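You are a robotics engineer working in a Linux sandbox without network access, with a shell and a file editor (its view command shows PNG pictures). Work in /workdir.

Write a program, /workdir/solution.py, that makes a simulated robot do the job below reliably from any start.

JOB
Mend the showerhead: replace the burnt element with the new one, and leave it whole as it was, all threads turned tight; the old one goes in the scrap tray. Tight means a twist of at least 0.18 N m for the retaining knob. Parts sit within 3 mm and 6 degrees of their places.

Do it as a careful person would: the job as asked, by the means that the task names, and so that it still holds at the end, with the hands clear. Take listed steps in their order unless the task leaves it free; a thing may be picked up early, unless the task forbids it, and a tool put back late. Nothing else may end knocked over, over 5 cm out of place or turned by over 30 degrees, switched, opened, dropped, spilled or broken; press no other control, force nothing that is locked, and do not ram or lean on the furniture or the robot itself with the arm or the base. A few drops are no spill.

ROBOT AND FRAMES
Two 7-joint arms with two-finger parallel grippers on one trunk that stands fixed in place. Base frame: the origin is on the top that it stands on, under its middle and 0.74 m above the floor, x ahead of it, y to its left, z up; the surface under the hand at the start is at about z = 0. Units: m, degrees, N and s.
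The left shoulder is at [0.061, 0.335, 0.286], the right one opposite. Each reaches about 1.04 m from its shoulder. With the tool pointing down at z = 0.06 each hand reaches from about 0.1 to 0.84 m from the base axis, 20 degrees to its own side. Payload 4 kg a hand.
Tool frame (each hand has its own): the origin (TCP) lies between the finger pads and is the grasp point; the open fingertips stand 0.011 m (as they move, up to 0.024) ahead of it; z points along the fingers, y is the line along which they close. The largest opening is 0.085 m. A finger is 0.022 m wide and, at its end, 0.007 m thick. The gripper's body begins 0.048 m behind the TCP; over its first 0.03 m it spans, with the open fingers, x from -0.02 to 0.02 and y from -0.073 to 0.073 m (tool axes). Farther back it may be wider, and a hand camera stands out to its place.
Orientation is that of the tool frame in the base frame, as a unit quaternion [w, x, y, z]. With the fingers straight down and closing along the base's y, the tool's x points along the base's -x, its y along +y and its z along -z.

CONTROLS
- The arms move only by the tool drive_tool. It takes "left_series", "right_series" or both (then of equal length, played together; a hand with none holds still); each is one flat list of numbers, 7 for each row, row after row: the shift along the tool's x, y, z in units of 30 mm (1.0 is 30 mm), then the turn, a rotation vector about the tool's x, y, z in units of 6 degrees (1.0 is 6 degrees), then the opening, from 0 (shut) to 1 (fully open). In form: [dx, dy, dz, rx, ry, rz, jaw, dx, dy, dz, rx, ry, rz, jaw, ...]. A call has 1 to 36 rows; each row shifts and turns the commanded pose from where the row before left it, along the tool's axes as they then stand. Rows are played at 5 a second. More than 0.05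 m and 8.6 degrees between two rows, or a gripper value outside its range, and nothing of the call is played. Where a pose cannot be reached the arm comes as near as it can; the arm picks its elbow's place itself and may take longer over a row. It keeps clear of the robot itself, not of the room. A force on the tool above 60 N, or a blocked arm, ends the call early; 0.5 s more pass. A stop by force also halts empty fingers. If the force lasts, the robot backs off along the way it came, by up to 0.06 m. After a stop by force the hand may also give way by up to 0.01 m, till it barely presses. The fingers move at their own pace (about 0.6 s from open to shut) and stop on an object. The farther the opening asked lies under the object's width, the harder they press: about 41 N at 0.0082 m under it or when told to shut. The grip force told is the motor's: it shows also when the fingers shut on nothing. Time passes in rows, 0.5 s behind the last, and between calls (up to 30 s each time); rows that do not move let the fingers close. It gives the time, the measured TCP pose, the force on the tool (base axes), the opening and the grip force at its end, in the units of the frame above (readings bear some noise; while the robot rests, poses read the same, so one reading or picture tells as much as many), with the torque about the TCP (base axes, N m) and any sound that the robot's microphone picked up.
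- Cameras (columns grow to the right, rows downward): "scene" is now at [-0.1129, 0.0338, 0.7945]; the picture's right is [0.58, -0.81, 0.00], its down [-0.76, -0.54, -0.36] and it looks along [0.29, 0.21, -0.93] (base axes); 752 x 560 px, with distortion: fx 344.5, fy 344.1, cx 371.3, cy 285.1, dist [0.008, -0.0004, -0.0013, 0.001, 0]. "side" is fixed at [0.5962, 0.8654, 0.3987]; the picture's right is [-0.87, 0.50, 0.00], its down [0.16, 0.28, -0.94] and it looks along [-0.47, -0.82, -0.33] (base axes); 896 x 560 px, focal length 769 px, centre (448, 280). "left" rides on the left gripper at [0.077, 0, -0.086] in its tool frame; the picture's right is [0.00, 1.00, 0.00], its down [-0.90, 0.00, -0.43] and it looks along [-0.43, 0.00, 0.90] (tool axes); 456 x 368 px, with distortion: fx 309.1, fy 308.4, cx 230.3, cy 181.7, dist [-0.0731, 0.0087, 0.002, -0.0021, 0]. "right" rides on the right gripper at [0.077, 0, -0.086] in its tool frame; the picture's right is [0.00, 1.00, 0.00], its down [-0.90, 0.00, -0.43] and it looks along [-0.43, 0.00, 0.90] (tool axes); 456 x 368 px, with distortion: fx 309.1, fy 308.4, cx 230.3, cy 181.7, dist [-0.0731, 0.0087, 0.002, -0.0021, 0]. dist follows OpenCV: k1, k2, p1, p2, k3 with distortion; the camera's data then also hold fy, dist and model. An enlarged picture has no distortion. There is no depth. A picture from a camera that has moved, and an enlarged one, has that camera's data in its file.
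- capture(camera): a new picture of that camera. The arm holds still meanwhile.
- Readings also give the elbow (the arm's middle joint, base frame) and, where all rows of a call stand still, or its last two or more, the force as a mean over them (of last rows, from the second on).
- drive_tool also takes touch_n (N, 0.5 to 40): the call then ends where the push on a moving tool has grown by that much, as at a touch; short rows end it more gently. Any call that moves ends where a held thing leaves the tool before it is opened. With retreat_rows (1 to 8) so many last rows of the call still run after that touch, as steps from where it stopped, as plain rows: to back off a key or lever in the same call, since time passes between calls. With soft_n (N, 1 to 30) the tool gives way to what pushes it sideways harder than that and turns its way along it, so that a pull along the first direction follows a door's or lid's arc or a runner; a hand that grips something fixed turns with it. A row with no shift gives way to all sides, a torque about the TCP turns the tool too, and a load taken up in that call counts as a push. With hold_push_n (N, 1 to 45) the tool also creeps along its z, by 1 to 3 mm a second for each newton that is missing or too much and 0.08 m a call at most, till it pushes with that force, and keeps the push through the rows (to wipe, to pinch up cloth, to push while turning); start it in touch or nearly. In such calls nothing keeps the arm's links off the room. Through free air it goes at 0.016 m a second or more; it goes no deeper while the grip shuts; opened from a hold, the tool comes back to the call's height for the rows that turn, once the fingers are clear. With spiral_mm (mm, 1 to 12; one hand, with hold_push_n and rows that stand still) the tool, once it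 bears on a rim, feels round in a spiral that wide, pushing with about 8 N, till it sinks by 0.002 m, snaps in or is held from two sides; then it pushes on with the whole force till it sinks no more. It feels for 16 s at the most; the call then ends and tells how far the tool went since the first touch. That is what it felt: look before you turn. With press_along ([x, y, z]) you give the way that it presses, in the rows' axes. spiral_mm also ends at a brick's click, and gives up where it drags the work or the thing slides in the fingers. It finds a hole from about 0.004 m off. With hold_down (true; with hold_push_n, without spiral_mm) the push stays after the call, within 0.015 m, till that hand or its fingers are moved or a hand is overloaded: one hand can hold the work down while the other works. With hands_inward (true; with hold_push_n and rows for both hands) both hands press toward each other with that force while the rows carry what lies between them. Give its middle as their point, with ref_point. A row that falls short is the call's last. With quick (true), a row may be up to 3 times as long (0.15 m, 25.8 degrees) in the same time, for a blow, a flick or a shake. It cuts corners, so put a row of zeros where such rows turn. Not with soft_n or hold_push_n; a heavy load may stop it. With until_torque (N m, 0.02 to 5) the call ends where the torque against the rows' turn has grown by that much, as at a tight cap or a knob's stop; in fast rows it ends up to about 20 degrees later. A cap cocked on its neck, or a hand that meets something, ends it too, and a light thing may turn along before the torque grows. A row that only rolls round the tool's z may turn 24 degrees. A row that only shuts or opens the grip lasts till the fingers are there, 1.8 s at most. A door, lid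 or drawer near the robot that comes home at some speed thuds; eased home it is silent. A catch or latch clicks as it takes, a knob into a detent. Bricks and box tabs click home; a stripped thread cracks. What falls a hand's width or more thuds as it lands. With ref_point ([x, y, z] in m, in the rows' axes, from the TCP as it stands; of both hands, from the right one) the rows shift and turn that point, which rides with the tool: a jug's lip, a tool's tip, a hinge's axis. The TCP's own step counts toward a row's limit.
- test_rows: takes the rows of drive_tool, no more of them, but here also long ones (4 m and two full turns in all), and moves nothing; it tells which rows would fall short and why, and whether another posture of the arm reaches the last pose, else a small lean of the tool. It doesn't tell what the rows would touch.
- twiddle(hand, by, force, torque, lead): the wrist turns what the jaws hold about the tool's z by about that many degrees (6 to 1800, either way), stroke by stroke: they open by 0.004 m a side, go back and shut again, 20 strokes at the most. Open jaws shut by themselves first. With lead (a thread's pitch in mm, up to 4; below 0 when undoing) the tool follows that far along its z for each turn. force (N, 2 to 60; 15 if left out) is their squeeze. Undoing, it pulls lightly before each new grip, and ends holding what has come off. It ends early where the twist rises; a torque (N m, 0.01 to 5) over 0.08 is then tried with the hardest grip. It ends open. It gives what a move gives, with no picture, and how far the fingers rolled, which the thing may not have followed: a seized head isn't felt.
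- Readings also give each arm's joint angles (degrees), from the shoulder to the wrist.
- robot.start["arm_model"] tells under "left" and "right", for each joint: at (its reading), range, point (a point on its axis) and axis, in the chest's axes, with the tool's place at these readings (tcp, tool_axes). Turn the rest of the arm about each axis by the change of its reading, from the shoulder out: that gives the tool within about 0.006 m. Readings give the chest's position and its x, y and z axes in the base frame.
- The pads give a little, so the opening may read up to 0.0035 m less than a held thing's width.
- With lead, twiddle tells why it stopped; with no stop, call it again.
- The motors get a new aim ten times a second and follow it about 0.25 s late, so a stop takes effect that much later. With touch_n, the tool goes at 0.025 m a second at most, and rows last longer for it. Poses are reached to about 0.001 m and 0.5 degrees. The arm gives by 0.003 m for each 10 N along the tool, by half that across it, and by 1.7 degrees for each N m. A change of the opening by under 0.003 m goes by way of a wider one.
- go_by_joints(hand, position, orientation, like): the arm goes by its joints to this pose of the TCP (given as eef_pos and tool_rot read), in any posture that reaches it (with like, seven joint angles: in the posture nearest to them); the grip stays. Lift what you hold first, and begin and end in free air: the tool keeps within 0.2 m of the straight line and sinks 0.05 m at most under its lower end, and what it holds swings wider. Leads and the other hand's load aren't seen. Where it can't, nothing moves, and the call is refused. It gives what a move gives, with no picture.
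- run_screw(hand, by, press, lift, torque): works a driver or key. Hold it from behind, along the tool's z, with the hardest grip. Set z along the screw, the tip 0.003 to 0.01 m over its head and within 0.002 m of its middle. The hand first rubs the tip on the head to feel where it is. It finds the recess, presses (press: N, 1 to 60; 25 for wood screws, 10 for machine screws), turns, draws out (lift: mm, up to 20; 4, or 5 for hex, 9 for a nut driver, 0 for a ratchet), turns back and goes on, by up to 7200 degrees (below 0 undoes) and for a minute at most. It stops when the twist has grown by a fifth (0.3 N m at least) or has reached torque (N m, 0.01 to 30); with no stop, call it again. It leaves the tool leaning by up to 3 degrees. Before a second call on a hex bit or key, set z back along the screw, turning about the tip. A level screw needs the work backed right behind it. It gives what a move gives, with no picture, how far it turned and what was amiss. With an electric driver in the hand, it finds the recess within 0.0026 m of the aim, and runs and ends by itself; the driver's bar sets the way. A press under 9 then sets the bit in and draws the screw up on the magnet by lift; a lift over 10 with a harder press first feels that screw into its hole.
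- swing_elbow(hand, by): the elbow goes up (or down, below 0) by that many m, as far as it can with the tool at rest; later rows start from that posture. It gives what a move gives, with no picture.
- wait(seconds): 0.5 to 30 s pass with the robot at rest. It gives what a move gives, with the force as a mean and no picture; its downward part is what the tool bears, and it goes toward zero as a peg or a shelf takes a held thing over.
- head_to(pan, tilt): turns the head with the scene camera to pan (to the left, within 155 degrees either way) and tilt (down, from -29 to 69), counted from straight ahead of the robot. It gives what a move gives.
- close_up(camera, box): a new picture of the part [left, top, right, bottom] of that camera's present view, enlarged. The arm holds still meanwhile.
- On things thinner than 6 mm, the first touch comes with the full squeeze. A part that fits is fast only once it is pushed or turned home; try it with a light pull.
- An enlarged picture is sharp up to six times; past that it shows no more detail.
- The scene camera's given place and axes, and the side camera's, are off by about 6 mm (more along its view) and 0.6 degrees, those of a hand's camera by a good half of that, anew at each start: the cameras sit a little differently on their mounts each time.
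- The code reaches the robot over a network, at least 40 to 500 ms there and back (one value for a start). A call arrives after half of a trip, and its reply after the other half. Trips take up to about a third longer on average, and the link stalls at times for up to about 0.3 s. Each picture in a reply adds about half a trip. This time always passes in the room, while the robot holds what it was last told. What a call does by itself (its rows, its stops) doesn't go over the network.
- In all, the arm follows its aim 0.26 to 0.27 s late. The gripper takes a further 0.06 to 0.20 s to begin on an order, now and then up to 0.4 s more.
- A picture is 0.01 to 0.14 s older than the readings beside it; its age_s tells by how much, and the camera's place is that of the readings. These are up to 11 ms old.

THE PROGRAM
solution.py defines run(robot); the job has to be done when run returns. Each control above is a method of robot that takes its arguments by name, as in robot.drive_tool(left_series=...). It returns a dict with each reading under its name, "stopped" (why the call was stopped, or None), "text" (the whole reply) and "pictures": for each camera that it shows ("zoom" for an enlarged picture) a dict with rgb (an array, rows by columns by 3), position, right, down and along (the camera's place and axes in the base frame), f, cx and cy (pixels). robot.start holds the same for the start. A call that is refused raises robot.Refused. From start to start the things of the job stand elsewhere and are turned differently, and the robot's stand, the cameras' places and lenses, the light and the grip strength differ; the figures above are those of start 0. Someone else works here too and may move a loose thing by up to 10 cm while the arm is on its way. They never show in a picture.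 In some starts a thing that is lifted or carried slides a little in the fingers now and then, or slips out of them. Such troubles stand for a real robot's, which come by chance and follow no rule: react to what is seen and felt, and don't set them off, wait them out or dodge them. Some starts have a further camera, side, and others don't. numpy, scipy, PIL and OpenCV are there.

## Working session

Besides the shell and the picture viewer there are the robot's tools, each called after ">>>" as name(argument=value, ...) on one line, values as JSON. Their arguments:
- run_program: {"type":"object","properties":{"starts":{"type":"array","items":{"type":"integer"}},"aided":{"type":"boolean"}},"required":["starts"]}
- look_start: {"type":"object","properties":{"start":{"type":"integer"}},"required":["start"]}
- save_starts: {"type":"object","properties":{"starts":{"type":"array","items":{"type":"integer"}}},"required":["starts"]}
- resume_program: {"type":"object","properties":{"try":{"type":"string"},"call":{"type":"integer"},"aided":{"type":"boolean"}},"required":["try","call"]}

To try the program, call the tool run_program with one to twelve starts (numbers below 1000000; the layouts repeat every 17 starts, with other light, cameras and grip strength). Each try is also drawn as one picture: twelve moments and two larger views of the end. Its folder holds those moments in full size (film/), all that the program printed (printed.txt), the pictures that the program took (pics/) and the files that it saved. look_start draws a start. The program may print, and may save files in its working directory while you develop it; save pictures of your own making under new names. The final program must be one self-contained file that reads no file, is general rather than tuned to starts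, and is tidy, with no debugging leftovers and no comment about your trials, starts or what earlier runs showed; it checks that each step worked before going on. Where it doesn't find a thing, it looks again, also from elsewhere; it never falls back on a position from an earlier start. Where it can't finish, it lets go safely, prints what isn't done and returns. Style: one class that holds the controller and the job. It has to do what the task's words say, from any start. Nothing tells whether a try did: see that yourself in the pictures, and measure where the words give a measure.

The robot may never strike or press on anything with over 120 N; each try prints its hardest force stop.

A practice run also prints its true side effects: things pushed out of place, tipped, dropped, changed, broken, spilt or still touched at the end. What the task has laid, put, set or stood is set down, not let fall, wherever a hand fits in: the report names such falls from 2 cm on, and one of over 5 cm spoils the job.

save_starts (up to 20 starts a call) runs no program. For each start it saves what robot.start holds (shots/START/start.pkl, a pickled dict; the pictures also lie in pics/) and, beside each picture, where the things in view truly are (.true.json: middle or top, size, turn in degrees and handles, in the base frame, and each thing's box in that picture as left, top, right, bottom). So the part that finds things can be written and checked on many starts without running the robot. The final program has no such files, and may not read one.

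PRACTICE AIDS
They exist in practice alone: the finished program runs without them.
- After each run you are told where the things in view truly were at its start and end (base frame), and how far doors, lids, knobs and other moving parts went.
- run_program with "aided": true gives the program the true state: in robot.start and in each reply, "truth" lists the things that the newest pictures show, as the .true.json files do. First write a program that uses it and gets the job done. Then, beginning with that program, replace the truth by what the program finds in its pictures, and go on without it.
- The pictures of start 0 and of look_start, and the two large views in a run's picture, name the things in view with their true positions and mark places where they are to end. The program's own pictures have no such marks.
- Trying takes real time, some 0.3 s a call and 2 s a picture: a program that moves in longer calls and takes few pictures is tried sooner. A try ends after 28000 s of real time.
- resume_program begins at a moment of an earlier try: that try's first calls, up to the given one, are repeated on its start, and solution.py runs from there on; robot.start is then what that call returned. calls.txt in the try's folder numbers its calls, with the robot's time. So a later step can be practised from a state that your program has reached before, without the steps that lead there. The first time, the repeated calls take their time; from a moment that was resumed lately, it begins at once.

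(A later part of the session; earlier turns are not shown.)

```bash
cd /workdir && ls && wc -l src/*.py
```

```text
cam.py
dev_truth.py
dev_vis.py
e1.py
e10.py
e11.py
e12.py
e13.py
e2.py
e3.py
e4.py
e5.py
e6.py
e7.py
e8.py
e9.py
kin.py
layouts.py
lib.py
log.txt
mk.sh
mkdev.sh
mock.py
mount3.npy
pics
runs
sheet.py
shots
solution.py
src
start0
t1.py
t10.py
t11.py
t12.py
t13.py
t2.py
t3.py
t4.py
t5.py
t6.py
t7.py
t8.py
t9.py
v
  134 src/a_head.py
  315 src/b_arm.py
  175 src/c_plan.py
  239 src/d_see.py
  217 src/e_find.py
  174 src/f_look.py
  271 src/g_handle.py
  213 src/h_job.py
 1738 total
```

```bash
cd /workdir && cat src/a_head.py src/b_arm.py src/c_plan.py
```

```text
"""Mend the showerhead: swap its burnt element for the new one and build it up again.

One hand (the worker) takes the parts off the rod, sets them on free places of the
table and puts them back. The other hand (the holder) steadies the showerhead by its
pipe while the knob is turned and while the burnt element is pulled.

A pose is [x, y, z, yaw, tilt]: the TCP, the turn about the vertical (180 puts the
hand's camera on the side away from the robot; it is never wrapped) and the lean about
the line along which the fingers close. Lengths are in m, angles in degrees.
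"""
import itertools
from functools import partial
from types import SimpleNamespace

import cv2
import numpy as np
from scipy import ndimage, optimize
from scipy.spatial.distance import cdist

HANDS = ("left", "right")
OTHER = {"left": "right", "right": "left"}
SIDE = {"left": 1.0, "right": -1.0}
UP = np.array([0.0, 0.0, 1.0])
FULL_OPENING = 0.085
MAX_ROWS = 36
TRAVEL_HEIGHT = 0.15          # fingertips and loads pass over the showerhead at this height
HOVER_HEIGHT = 0.20           # the TCP waits and looks over the rod at this height
ELBOW_CHOICES = (0.0, 0.10, -0.10, 0.20)      # how far the elbow may be put to the outer side
GRASP_TILTS = (0.0, 15.0, -15.0, 30.0, -30.0, 40.0, -40.0)
TRAY_TILTS = (0.0, 10.0, -10.0, 20.0, -20.0)
MOST_TILT = 10.0              # a part that leans more in the fingers is set down and taken anew
FINGER_ROOM = 0.015           # how much wider than a part the fingers open
TRIES = 4                     # for each step of the job
TIP_AHEAD = 0.0235            # from the TCP to the fingertips

# Balls (x, y, z, radius) that cover a hand, in its tool frame, and the camera post.
HAND_BALLS = np.array([
    [0, 0.023, 0.008, 0.015], [0, -0.023, 0.008, 0.015],
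    [0, 0.034, -0.024, 0.022], [0, -0.034, -0.024, 0.022],
    [0, 0.040, -0.058, 0.026], [0, -0.040, -0.058, 0.026],
    [0, 0, -0.088, 0.042], [0, 0, -0.130, 0.044], [-0.034, 0, -0.102, 0.030],
    [0.050, 0, -0.112, 0.022], [0.085, 0, -0.097, 0.027],
    [0.052, 0.024, -0.160, 0.026], [0.052, -0.024, -0.160, 0.026],
    [0, 0, -0.180, 0.046], [0, 0, -0.240, 0.046]])
POST_BALLS = np.array(
    [[0, 0, 0.025, 0.055], [0.030, 0, 0.080, 0.042], [-0.030, 0, 0.080, 0.042]]
    + [[-0.26 * (z - 0.09), 0, z, 0.032] for z in np.arange(0.13, 0.80, 0.05)])

# Poses (x, y, z, turn, tilt) from which the left hand looks at the table; the right one mirrors them.
SURVEYS = (
    ((0.40, 0.36, 0.38, 0.0, 12.0), (0.38, 0.11, 0.38, 0.0, 15.0), (0.25, 0.12, 0.38, 0.0, 12.0)),
    ((0.30, 0.62, 0.36, 70.0, 10.0), (0.33, 0.40, 0.36, -30.0, 0.0), (0.30, 0.20, 0.36, 30.0, 0.0),
     (0.22, 0.00, 0.36, -50.0, 10.0), (0.14, 0.10, 0.36, -80.0, 0.0)))

# The map of the table: its corner, cell size and cells, and the heights that it tells apart.
MAP_CORNER = np.array([-0.10, -0.60])
MAP_CELL = 0.005
MAP_SHAPE = (170, 260)
MAP_LEVELS = np.array([0.012, 0.025, 0.04, 0.055, 0.07, 0.09, 0.11, 0.135, 0.16, 0.19, 0.225, 0.27])
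OPEN_LEVELS = np.array([0.0, 0.012, 0.025, 0.04, 0.055])
CLUTTER_HEIGHT = 0.07
TRAY_HEIGHT = 0.024
TRAY_FLOOR = 0.004
LEAFLET_FROM = 0.36
LEAFLET_SLOPE = 1.4
LEAFLET_HEIGHT = 0.27

# The showerhead's pipe and thread.
PIPE_HEIGHT = 0.022
PIPE_END = 0.127
PIPE_GRIP = (0.085, 0.030)    # the holder's TCP: distance from the rod, height
PIPE_APPROACH = 0.13
PIPE_WIDTH = 0.024
PIPE_OPENING = 0.051
HOLDER_WAY = 0.28              # this far from the rod, the holder is low over the table
ROD_TOP = 0.128
THREAD_START = 0.1245         # the height of the knob's foot where the thread takes
PITCH = 0.00125
MOST_TURNS = 11.0
ROLL_STEP = 12.0
TIGHT_TORQUE = 0.30

# The parts. radius, height: outline; seat: height of the foot on the showerhead;
# grip: TCP above the foot; width: between the pads.
PARTS = {
    "knob": SimpleNamespace(radius=0.016, height=0.018, seat=0.116, grip=0.028, width=0.032),
    "rose": SimpleNamespace(radius=0.055, height=0.050, seat=0.066, grip=0.063, width=0.032),
    "strainer": SimpleNamespace(radius=0.043, height=0.016, seat=0.082, grip=0.029, width=0.022),
    "chamber": SimpleNamespace(radius=0.024, height=0.052, seat=0.030, grip=0.058, width=0.048),
    "burnt element": SimpleNamespace(radius=0.016, height=0.044, seat=0.030, grip=0.054, width=0.032),
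    "new element": SimpleNamespace(radius=0.016, height=0.044, seat=0.030, grip=0.054, width=0.032),
}

# Colours, counted from that of the table: the logs of red and of blue over green, their tolerance,
# and the least and the most of the log of green.
COLOURS = {
    "table": (0.0, 0.0, 0.09, -0.65, 1.0), "nearly table": (0.0, 0.0, 0.16, -0.9, 1.0),
    "blue": (-0.24, 0.28, 0.22, -1.2, 1.0),
    "pale": (0.22, -0.12, 0.14, -0.45, 2.0), "grey": (0.17, -0.06, 0.11, -0.8, 0.6),
    "dark": (0.3, -0.12, 0.25, -3.0, -0.2),
    "red": (1.02, -0.2, 0.26, -2.0, 1.0), "yellow": (0.43, -1.25, 0.28, -2.0, 1.0)}
GOOD_FIT = 0.5                # for a thing at its expected place
SURE_FIT = 0.66               # for a thing found anywhere

# What the things look like. sections: (z, radius, z, radius) of the solid pieces, from the foot up;
# rings: (z, radius) of the edges; face: (z, inner and outer radius) of a top face of the given colour.
SHAPES = {
    "knob": SimpleNamespace(
        sections=[(0.0, 0.0161, 0.015, 0.0161)], rings=[(0.0, 0.0161), (0.015, 0.0161), (0.018, 0.0119)],
        face=(0.018, 0.002, 0.011), colour="blue"),
    "rose": SimpleNamespace(
        sections=[(0.0, 0.055, 0.033, 0.0537), (0.038, 0.016, 0.050, 0.016)],
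        rings=[(0.0, 0.055), (0.033, 0.0537), (0.050, 0.016), (0.050, 0.0048)],
        face=(0.038, 0.027, 0.043), colour="pale", dots=(0.038, np.array([0.023, 0.031, 0.039, 0.046]))),
    "strainer": SimpleNamespace(
        sections=[(0.0, 0.043, 0.004, 0.043), (0.004, 0.011, 0.016, 0.011)],
        rings=[(0.004, 0.043), (0.016, 0.011), (0.016, 0.0052)], face=(0.004, 0.016, 0.040), colour="grey"),
    "chamber": SimpleNamespace(
        sections=[(0.0, 0.024, 0.052, 0.024)], rings=[(0.0, 0.024), (0.052, 0.024), (0.052, 0.0058)],
        face=(0.052, 0.010, 0.020), colour="blue"),
    "burnt element": SimpleNamespace(
        sections=[(0.0, 0.016, 0.044, 0.016)], rings=[(0.0, 0.016), (0.044, 0.016), (0.044, 0.005)],
        face=(0.044, 0.008, 0.013), colour="dark"),
    "new element": SimpleNamespace(
        sections=[(0.0, 0.016, 0.044, 0.016)], rings=[(0.0, 0.016), (0.044, 0.016), (0.044, 0.005)],
        face=(0.044, 0.008, 0.013), colour="pale"),
    "body": SimpleNamespace(
        sections=[(0.0, 0.055, 0.030, 0.055), (0.030, 0.004, 0.1265, 0.004)],
        rings=[(0.066, 0.055), (0.066, 0.050), (0.128, 0.003)], face=(0.066, 0.0515, 0.0535), colour="pale"),
    "pipe": SimpleNamespace(
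        sections=[(0.055, 0.012, 0.099, 0.012), (0.099, 0.015, 0.115, 0.015)],
        rings=[(0.099, 0.015), (0.115, 0.015)]),
}


class Mender:
    """The controller of both arms and the job that they do."""

    def __init__(self, robot):
        self.robot = robot
        self.state = dict(robot.start)
        self.arms = {hand: self.read_arm_model(hand) for hand in HANDS}
        self.aim, self.sent = {}, {}
        for hand in HANDS:
            self.adopt_reading(hand, near_yaw=0.0)
        self.jaw = {hand: 1.0 for hand in HANDS}
        self.held = {hand: None for hand in HANDS}
        self.lenses = {hand: self.read_lens(hand) for hand in HANDS}
        self.mount = {}               # correction of each calibrated hand camera
        self.table_colour = {}
        self.ground = np.zeros(MAP_SHAPE)
        self.open_at = np.zeros((len(OPEN_LEVELS), *MAP_SHAPE), bool)
        self.covered, self.in_tray = np.zeros((2, *MAP_SHAPE), bool)
        self.loose = {}               # where the parts stand that are off the showerhead
        self.stack = ["burnt element", "chamber", "strainer", "rose", "knob"]
        self.parked_yaw = {}
        self.rod = self.pipe = self.tray = None
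        self.worker = self.rod_yaw = None
        self.hold = None              # the plan by which the pipe is being held

    # ------------------------------------------------------------------ geometry

    @staticmethod
    def turn(vector):
        """The rotation matrix of a rotation vector (radians)."""
        return cv2.Rodrigues(np.asarray(vector, float))[0]

    @staticmethod
    def turn_vector(matrix):
        return cv2.Rodrigues(np.ascontiguousarray(matrix))[0].ravel()

    @staticmethod
    def heading(angle):
        return np.array([np.cos(np.radians(angle)), np.sin(np.radians(angle))])

    @staticmethod
    def bearing(vector):
        return np.degrees(np.arctan2(vector[1], vector[0]))

    @staticmethod
    def wrap(angle):
        return (angle + 180.0) % 360.0 - 180.0

    def tool_axes(self, pose):
        yaw, tilt = np.radians(pose[3:])
        return self.turn([0, 0, yaw]) @ np.diag([-1.0, 1.0, -1.0]) @ self.turn([0, tilt, 0])

    @staticmethod
    def raised(pose, height):
        return np.array([pose[0], pose[1], height, pose[3], pose[4]])

    @staticmethod
    def line(start, end, step=0.045, turn=8.0):
        """The poses of the rows that lead from start to end."""
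        change = np.asarray(end, float) - start
        count = max(np.linalg.norm(change[:3]) / step, np.hypot(*change[3:]) / turn)
        count = int(np.ceil(count - 1e-6))
        return [start + change * (k + 1) / count for k in range(count)]

    # ----------------------------------------------------------------- arm model

    def read_arm_model(self, hand):
        model = self.robot.start["arm_model"][hand]
        chest = np.array(self.robot.start["chest position"])
        axes = np.array(model["axis"])
        points = np.array(model["point"]) + chest
        return SimpleNamespace(
            at=np.radians(model["at"]), range=np.radians(model["range"]), points=points,
            axes=axes / np.linalg.norm(axes, axis=1, keepdims=True), base=points[0, :2],
            tcp=np.array(model["tcp"]) + chest, tool=np.array(model["tool_axes"]).T)

    def joints(self, hand):
        return np.radians(self.state[hand + "_joint angles"])

    def chain(self, hand, joints):
        """Points and axes of the joints, the TCP and the tool's axes."""
        arm = self.arms[hand]
        rotation, shift = np.eye(3), np.zeros(3)
        points, axes = np.empty((7, 3)), np.empty((7, 3))
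        for k in range(7):
            points[k] = rotation @ arm.points[k] + shift
            axes[k] = rotation @ arm.axes[k]
            step = self.turn(axes[k] * (joints[k] - arm.at[k]))
            rotation, shift = step @ rotation, step @ (shift - points[k]) + points[k]
        return points, axes, rotation @ arm.tcp + shift, rotation @ arm.tool

    @staticmethod
    def outward(hand, points):
        """The level direction from the line of shoulder and wrist to the outer side of an arm."""
        side = SIDE[hand] * np.cross(UP, points[5] - points[1])
        return side / np.linalg.norm(side)

    def elbow_offset(self, hand, joints):
        points = self.chain(hand, joints)[0]
        return self.outward(hand, points) @ (points[3] - points[1])

    def solve(self, hand, joints, pose, elbow_out=None):
        """The joints at a pose, reached with the least motion, as the arm does it; else None.

        With elbow_out, the elbow is put that far to the outer side of the arm.
        """
        wanted = self.tool_axes(pose)
        for _ in range(5 if elbow_out is None else 25):
            points, axes, tcp, tool = self.chain(hand, joints)
            error = np.r_[pose[:3] - tcp, self.turn_vector(wanted @ tool.T)]
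            jacobian = np.vstack([np.cross(axes, tcp - points).T, axes.T])
            if elbow_out is not None:
                outward = self.outward(hand, points)
                error = np.r_[error, elbow_out - outward @ (points[3] - points[1])]
                lever = np.cross(axes, points[3] - points) @ outward * (np.arange(7) < 3)
                jacobian = np.vstack([jacobian, lever])
            if np.abs(error).max() < 1e-3:
                low, high = self.arms[hand].range.T
                margin = np.radians([4, 4, 4, 2, 4, 4, 6])
                bent = joints[3] > np.radians(18)
                return joints if bent and np.all((joints > low + margin) & (joints < high - margin)) else None
            damped = jacobian @ jacobian.T + 1e-5 * np.eye(len(error))
            joints = joints + np.clip(jacobian.T @ np.linalg.solve(damped, error), -0.3, 0.3)
        return None

    def trace(self, hand, joints, poses):
        """The joints at each of the poses, or None if one of them is out of reach."""
        postures = []
        for pose in poses:
            joints = self.solve(hand, joints, pose)
            if joints is None:
                return None
            postures.append(joints)
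        return postures

    def rest_pose(self, hand):
        return np.array([0.34, 0.56 * SIDE[hand], 0.30, 180.0 + 40.0 * SIDE[hand], 0.0])

    def facing_out(self, hand, place):
        """The yaw at which the wrist is in the middle of its range."""
        return 180.0 + self.bearing(np.asarray(place[:2]) - self.arms[hand].base)

    def posture(self, hand, pose, elbow_out=0.0):
        """The joints at a pose with the elbow up, or that far to the outer side; else None."""
        yaw = self.facing_out(hand, pose)
        joints = np.radians([SIDE[hand] * (180.0 - yaw), 25.0, 0.0, 95.0, 0.0, 60.0, SIDE[hand] * (yaw - pose[3])])
        for out in np.linspace(0.0, elbow_out, 1 + int(np.ceil(abs(elbow_out) / 0.05))):
            joints = None if joints is None else self.solve(hand, joints, pose, out)
        return joints

    def balls(self, hand, joints):
        """Balls that cover an arm: its column (4), upper arm (7), forearm (6), hand and load (1)."""
        points, _, tcp, tool = self.chain(hand, joints)
        column = [[*points[0, :2], z, 0.05] for z in (0.04, 0.10, 0.16, 0.22)]
        upper = np.c_[np.linspace(points[1], points[3], 7), [0.068, 0.062, 0.055, 0.048, 0.048, 0.055, 0.062]]
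        fore = np.c_[np.linspace(points[3], points[5], 7)[1:], [0.05, 0.045, 0.042, 0.042, 0.048, 0.055]]
        tool_balls = np.c_[tcp + HAND_BALLS[:, :3] @ tool.T, HAND_BALLS[:, 3]]
        load = [*(tcp + 0.02 * tool[:, 2]), PARTS[self.held[hand].name].radius if self.held[hand] else 0.0]
        return np.vstack([column, upper, fore, tool_balls, load])

    @staticmethod
    def gap(first, second):
        return (cdist(first[:, :3], second[:, :3]) - first[:, 3:] - second[:, 3]).min()

    def robot_gap(self, balls, other):
        """How far an arm keeps from its own column, the camera post and the other arm."""
        return min(self.gap(balls[16:], balls[:8]), self.gap(balls[4:], POST_BALLS), self.gap(balls[4:], other))

    # ------------------------------------------------------------ map of the table

    @staticmethod
    def map_points():
        cells = np.stack(np.indices(MAP_SHAPE), axis=-1)
        return MAP_CORNER + MAP_CELL * cells
< truncated lines 310-367 >
...self.turn(np.array(vector) * 2.0 * np.arctan2(length, w) / max(length, 1e-9))
        return np.array(self.state[hand + "_eef_pos"]), axes

    def adopt_reading(self, hand, near_yaw):
        tcp, axes = self.measured(hand)
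        yaw = near_yaw + self.wrap(self.bearing(axes[:, 1]) - 90.0 - near_yaw)
        tilt = np.degrees(np.arctan2(axes[2, 0], -axes[2, 2]))
        self.aim[hand] = np.r_[tcp, yaw, tilt]
        self.sent[hand] = (tcp, axes)

    def series(self, hand, poses, jaws):
        """The rows for drive_tool that lead through the poses."""
        tcp, axes = self.sent[hand]
        rows = []
        for pose, jaw in zip(poses, jaws):
            next_axes = self.tool_axes(pose)
            turn = np.degrees(self.turn_vector(axes.T @ next_axes))
            rows += [*(axes.T @ (pose[:3] - tcp) / 0.03), *(turn / 6.0), jaw]
            tcp, axes = pose[:3], next_axes
        return [round(float(value), 6) for value in rows]

    def drive(self, hand, poses, jaws=None, **options):
        """Play the poses. Tell whether a touch or torque that was asked for ended them early."""
        jaws = [self.jaw[hand]] * len(poses) if jaws is None else jaws
        for first in range(0, len(poses), MAX_ROWS):
            some, some_jaws = poses[first:first + MAX_ROWS], jaws[first:first + MAX_ROWS]
            start = self.aim[hand]
            reply = self.call("drive_tool", **{hand + "_series": self.series(hand, some, some_jaws)}, **options)
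            self.jaw[hand] = some_jaws[-1]
            short = "out of reach" in reply["text"]
            if not reply["stopped"] and not short:
                self.aim[hand] = np.array(some[-1])
                self.sent[hand] = (self.aim[hand][:3].copy(), self.tool_axes(some[-1]))
                continue
            asked = not short and "asked" in reply["stopped"]
            if asked and "touch_n" in options and self.adopt_touch(hand, start, some[-1]):
                return True
            joints_turn = [self.wrap(pose[3] - self.bearing(self.measured(hand)[1][:, 1]) + 90.0) for pose in some]
            self.adopt_reading(hand, near_yaw=some[int(np.argmin(np.abs(joints_turn)))][3])
            if not asked:
                raise RuntimeError(f"the {hand} arm was stopped: {reply['stopped'] or 'out of reach'}")
            return True
        return False

    def adopt_touch(self, hand, start, end):
        """After a touch, the commanded pose lies on the line of the rows, as far as the tool got."""
        length = np.linalg.norm(end[:3] - start[:3])
        if length < 1e-4:
            return False
        share = (self.measured(hand)[0] - start[:3]) @ (end[:3] - start[:3]) / length ** 2
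        self.aim[hand] = start + (end - start) * share
        self.sent[hand] = (self.aim[hand][:3].copy(), self.tool_axes(self.aim[hand]))
        return True

    def move(self, hand, pose, step=0.045, still=0, **options):
        return self.drive(hand, self.line(self.aim[hand], pose, step) + [np.array(pose)] * still, **options)

    def move_to_height(self, hand, height, step=0.045, still=0, **options):
        return self.move(hand, self.raised(self.aim[hand], height), step, still, **options)

    def set_jaw(self, hand, opening):
        self.drive(hand, [self.aim[hand]] * 2, [min(opening / FULL_OPENING, 1.0)] * 2)
        return self.state[hand + "_width"]

    def mean_force(self, hand):
        return np.array(self.state.get(hand + "_mean force") or self.state[hand + "_force"])

    def go_by_joints(self, hand, pose, joints):
        yaw, tilt = np.radians(pose[3:]) / 2.0 + [0.0, np.pi / 2.0]
        orientation = [np.cos(yaw) * np.cos(tilt), -np.sin(yaw) * np.sin(tilt),
                       np.cos(yaw) * np.sin(tilt), np.sin(yaw) * np.cos(tilt)]
        try:
            reply = self.call("go_by_joints", hand=hand, position=pose[:3].tolist(),
                              orientation=[float(value) for value in orientation], like=np.degrees(joints).tolist())
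        except self.robot.Refused:
            return False
        self.adopt_reading(hand, near_yaw=pose[3])
        if reply["stopped"] or np.linalg.norm(self.aim[hand][:3] - pose[:3]) > 0.01:
            raise RuntimeError(f"the {hand} arm was stopped on its way: {reply['stopped']}")
        self.aim[hand] = np.array(pose)
        self.sent[hand] = (pose[:3].copy(), self.tool_axes(pose))
        return True

    # ------------------------------------------------------------------ planning

    def other_arm(self, hand):
        return self.balls(OTHER[hand], self.joints(OTHER[hand]))

    def travel_height(self, hand):
        held = self.held[hand]
        return TRAVEL_HEIGHT + (PARTS[held.name].grip + 0.005 if held else TIP_AHEAD)

    def is_clear(self, hand, postures, other, room=None):
        covers = [self.balls(hand, posture) for posture in postures]
        return (all(self.robot_gap(balls, other) > 0.003 for balls in covers)
                and (room is None or all(self.room_gap(room, balls[11:-1]) > 0.003 for balls in covers)))

    def route(self, hand, goal, onward):
        """The poses of a way up, over the table and down to the goal from which the hand can go onward; else None."""
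        start, base, top = self.aim[hand], self.arms[hand].base, self.travel_height(hand)
        room, other = self.room(), self.other_arm(hand)
        above_start, above_goal = self.raised(start, max(start[2], top)), self.raised(goal, max(goal[2], top))
        if np.linalg.norm(goal[:2] - start[:2]) < 0.02 and np.abs(goal[3:] - start[3:]).max() < 1.0:
            above_start, above_goal = (self.raised(pose, max(start[2], goal[2])) for pose in (start, goal))
            room = None
        middle = (above_start + above_goal) / 2.0
        wide = np.r_[base + 0.38 * self.heading(self.bearing(middle[:2] - base)), middle[2:]]
        for detour in ([], [wide], [middle + [0.08, 0.0, 0.04, 0.0, 0.0]]):
            corners = [above_start, *detour, above_goal]
            rise, sink = self.line(start, above_start), self.line(above_goal, goal)
            level = sum((self.line(a, b) for a, b in zip(corners, corners[1:])), [])
            if level:
                rise, level = rise + rise[-1:], level + (level[-1:] if sink else [])
            poses = rise + level + sink
            postures = self.trace(hand, self.joints(hand), poses + self.line(goal, onward))
            if postures == [] or (
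                    postures and abs(self.elbow_offset(hand, postures[-1])) < 0.17 and self.is_clear(hand, postures, other)
                    and self.is_clear(hand, postures[len(rise):len(rise) + len(level)], other, room)):
                return poses
        return None

    def travel_by_joints(self, hand, goal, onward, elbows):
        """Go to the goal from high above, with the elbow at the first of the given offsets that suits."""
        top = self.travel_height(hand) + 0.06
        above_goal, other = self.raised(goal, max(goal[2], top)), self.other_arm(hand)
        down = self.line(above_goal, goal)
        for elbow_out in elbows:
            joints = self.posture(hand, above_goal, elbow_out)
            postures = None if joints is None else self.trace(hand, joints, [above_goal] + down + self.line(goal, onward))
            if postures and self.is_clear(hand, postures, other):
                self.move_to_height(hand, max(self.aim[hand][2], top))
                if self.go_by_joints(hand, above_goal, joints):
                    self.drive(hand, down + [goal])
                    return True
        return False

    def travel(self, hand, goal, onward=None):
        """Go to the goal, in a posture from which the hand can go on to the pose onward."""
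        onward = goal if onward is None else onward
        poses = self.route(hand, goal, onward)
        if poses is not None:
            self.drive(hand, poses + poses[-1:])
        elif not self.travel_by_joints(hand, goal, onward, ELBOW_CHOICES):
            raise RuntimeError(f"the {hand} hand has no free way to {np.round(goal[:2], 2)}")

    def travel_to_either(self, hand, goals, onward):
        """Go to the first of the goals that has a free way."""
        for goal in goals[:-1]:
            try:
                return self.travel(hand, goal, onward)
            except LookupError:
                pass
        return self.travel(hand, goals[-1], onward)

    def go_to_rest(self, hand):
        rest = self.rest_pose(hand)
        if np.linalg.norm(self.aim[hand] - rest) > 0.01 and not self.travel_by_joints(hand, rest, rest, [0.0]):
            self.travel(hand, rest)

    def best_pose(self, hand, choices, room):
        """Of pairs of a cost and a pose, the cheapest that the hand can get down to, with room to spare; else None."""
        other = self.balls(OTHER[hand], self.posture(OTHER[hand], self.rest_pose(OTHER[hand])))
        fixed = np.vstack([other, POST_BALLS, self.balls(hand, self.joints(hand))[:5]])
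        ranked = []
        for cost, pose in choices:
            axes = self.tool_axes(pose)
            balls = np.c_[pose[:3] + HAND_BALLS[:, :3] @ axes.T, HAND_BALLS[:, 3]]
            reach = np.linalg.norm(pose[:3] - 0.3095 * axes[:, 2] - self.arms[hand].points[1])
            gap = min(self.room_gap(room, balls), self.gap(balls, fixed) - 0.006)
            if 0.255 < reach < 0.72 and gap > 0.0 and (balls[2:, 2] - balls[2:, 3]).min() > 0.004:
                ranked.append((cost + 60.0 * max(0.025 - gap, 0.0), len(ranked), pose))
        for cost, _, pose in sorted(ranked)[:15]:
            high = self.raised(pose, max(pose[2], TRAVEL_HEIGHT + 0.07))
            for elbow_out in ELBOW_CHOICES:
                joints = self.posture(hand, high, elbow_out)
                postures = None if joints is None else self.trace(hand, joints, [high] + self.line(high, pose))
                if postures and self.is_clear(hand, postures, other):
                    return cost, pose
        return None

    def pose_choices(self, hand, place, height, like=None, tilts=(0.0,)):
        """Poses over a place with their costs: best is a relaxed wrist, or a yaw like the given one."""
        middle = self.facing_out(hand, place)
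        like = middle + 20.0 * SIDE[hand] if like is None else like
        return [(abs(yaw - like) / 90.0 + abs(tilt) / 15.0, np.array([*place[:2], height, yaw, tilt]))
                for yaw in like + 15.0 * np.arange(-24, 25) if abs(yaw - middle) < 168.0 for tilt in tilts]

    def over_rod(self, hand, like=None):
        """The pose in which a hand hovers over the rod and can go on down to the element; else None."""
        lowest = PARTS["burnt element"].seat + PARTS["burnt element"].grip
        found = self.best_pose(hand, self.pose_choices(hand, self.rod, lowest, like), self.room(["showerhead"]))
        return None if found is None else self.raised(found[1], HOVER_HEIGHT)

    def pipe_pose(self, lean, back=0.0):
        pose = np.array([*(self.rod + PIPE_GRIP[0] * self.heading(self.pipe)), PIPE_GRIP[1], self.pipe + 180.0, -lean])
        pose[:3] -= back * self.tool_axes(pose)[:, 2]
        return pose

    def roll_sweep(self, hand, joints, pose, room):
        """For each yaw that the worker can take over the rod: its balls as it hovers, at the knob and at the element."""
        heights = [HOVER_HEIGHT] + [PARTS[name].seat + PARTS[name].grip for name in ("knob", "burnt element")]
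        middle = self.facing_out(hand, pose)
        sweep = {}
        for way in (1, -1):
            turned = joints
            for steps in itertools.count(0 if way > 0 else 1):
                yaw = pose[3] + way * steps * ROLL_STEP
                postures = self.trace(hand, turned, [np.array([*self.rod, z, yaw, 0.0]) for z in heights])
                if postures is None or abs(yaw - middle) > 190.0:
                    break
                turned = postures[0]
                covers = [self.balls(hand, posture) for posture in postures]
                sweep[way * steps] = (yaw, covers, [self.room_gap(room, balls[17:-1]) for balls in covers])
        return [sweep[key] for key in sorted(sweep)]

    def plan_hold(self, worker, joints, pose):
        """How the other hand best holds the pipe while the worker, hovering in this posture, works at the rod."""
        holder = OTHER[worker]
        room = self.room(["showerhead"])
        sweep = self.roll_sweep(worker, joints, pose, room)
        if not sweep:
            return None
        yaws = np.array([yaw for yaw, _, _ in sweep])
        resting = self.posture(holder, self.rest_pose(holder))
        plans = []
        for elbow_out, lean in itertools.product((0.0, 0.10, 0.17, 0.22, 0.26), (36.0, 30.0, 25.0)):
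            near = self.pipe_pose(lean, PIPE_APPROACH)
            high = self.raised(near, TRAVEL_HEIGHT + TIP_AHEAD + 0.06)
            entry = self.posture(holder, high, elbow_out)
            inward = None if entry is None else self.trace(
                holder, entry, self.line(high, near) + self.line(near, self.pipe_pose(lean)))
            if inward is None:
                continue
            way_in = [self.balls(holder, posture) for posture in [*np.linspace(resting, entry, 8), *inward]]
            if min(self.robot_gap(balls, POST_BALLS) for balls in way_in) < 0.003:
                continue
            table_gap = min(self.room_gap(room, balls[11:-1]) for balls in way_in)
            holding, way_in = way_in[-1], np.vstack(way_in)
            gaps = np.array([[min(self.robot_gap(balls, other), free + 0.01)
                              for balls, other, free in zip(covers, (way_in, holding, holding), frees)]
                             for _, covers, frees in sweep])
            runs, count = ndimage.label(gaps[:, 1] > 0.008)
            for run in range(1, count + 1):
                inside = np.flatnonzero(runs == run)
                waiting = np.minimum(gaps[inside].min(axis=1), 0.03) - 2e-5 * np.abs(yaws[inside] - pose[3])
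                wait = inside[np.argmax(waiting)]
                while len(inside) > 21 or (len(inside) > 13 and gaps[inside[[0, -1]], 1].min() < 0.016):
                    ends = inside[[0, -1]]
                    worth = np.minimum(gaps[ends, 1], 0.04) - 1e-5 * np.abs(yaws[ends] - yaws[wait]) + (ends == wait)
                    inside = inside[1:] if worth[0] < worth[1] else inside[:-1]
                stroke = yaws[inside[-1]] - yaws[inside[0]]
                if stroke >= 60.0 and waiting.max() > 0.004 and table_gap > -0.012:
                    score = (min(stroke, 200.0) / 100.0 + 40.0 * waiting.max() + 60.0 * min(table_gap, 0.012)
                             + 20.0 * min(gaps[inside, 1].min(), 0.025) - 1.5 * elbow_out)
                    plans.append(SimpleNamespace(score=score, holder=holder, elbow_out=elbow_out, lean=lean,
                                                 wait_yaw=yaws[wait], stroke=(yaws[inside[0]], yaws[inside[-1]])))
        return max(plans, key=lambda plan: plan.score, default=None)
```

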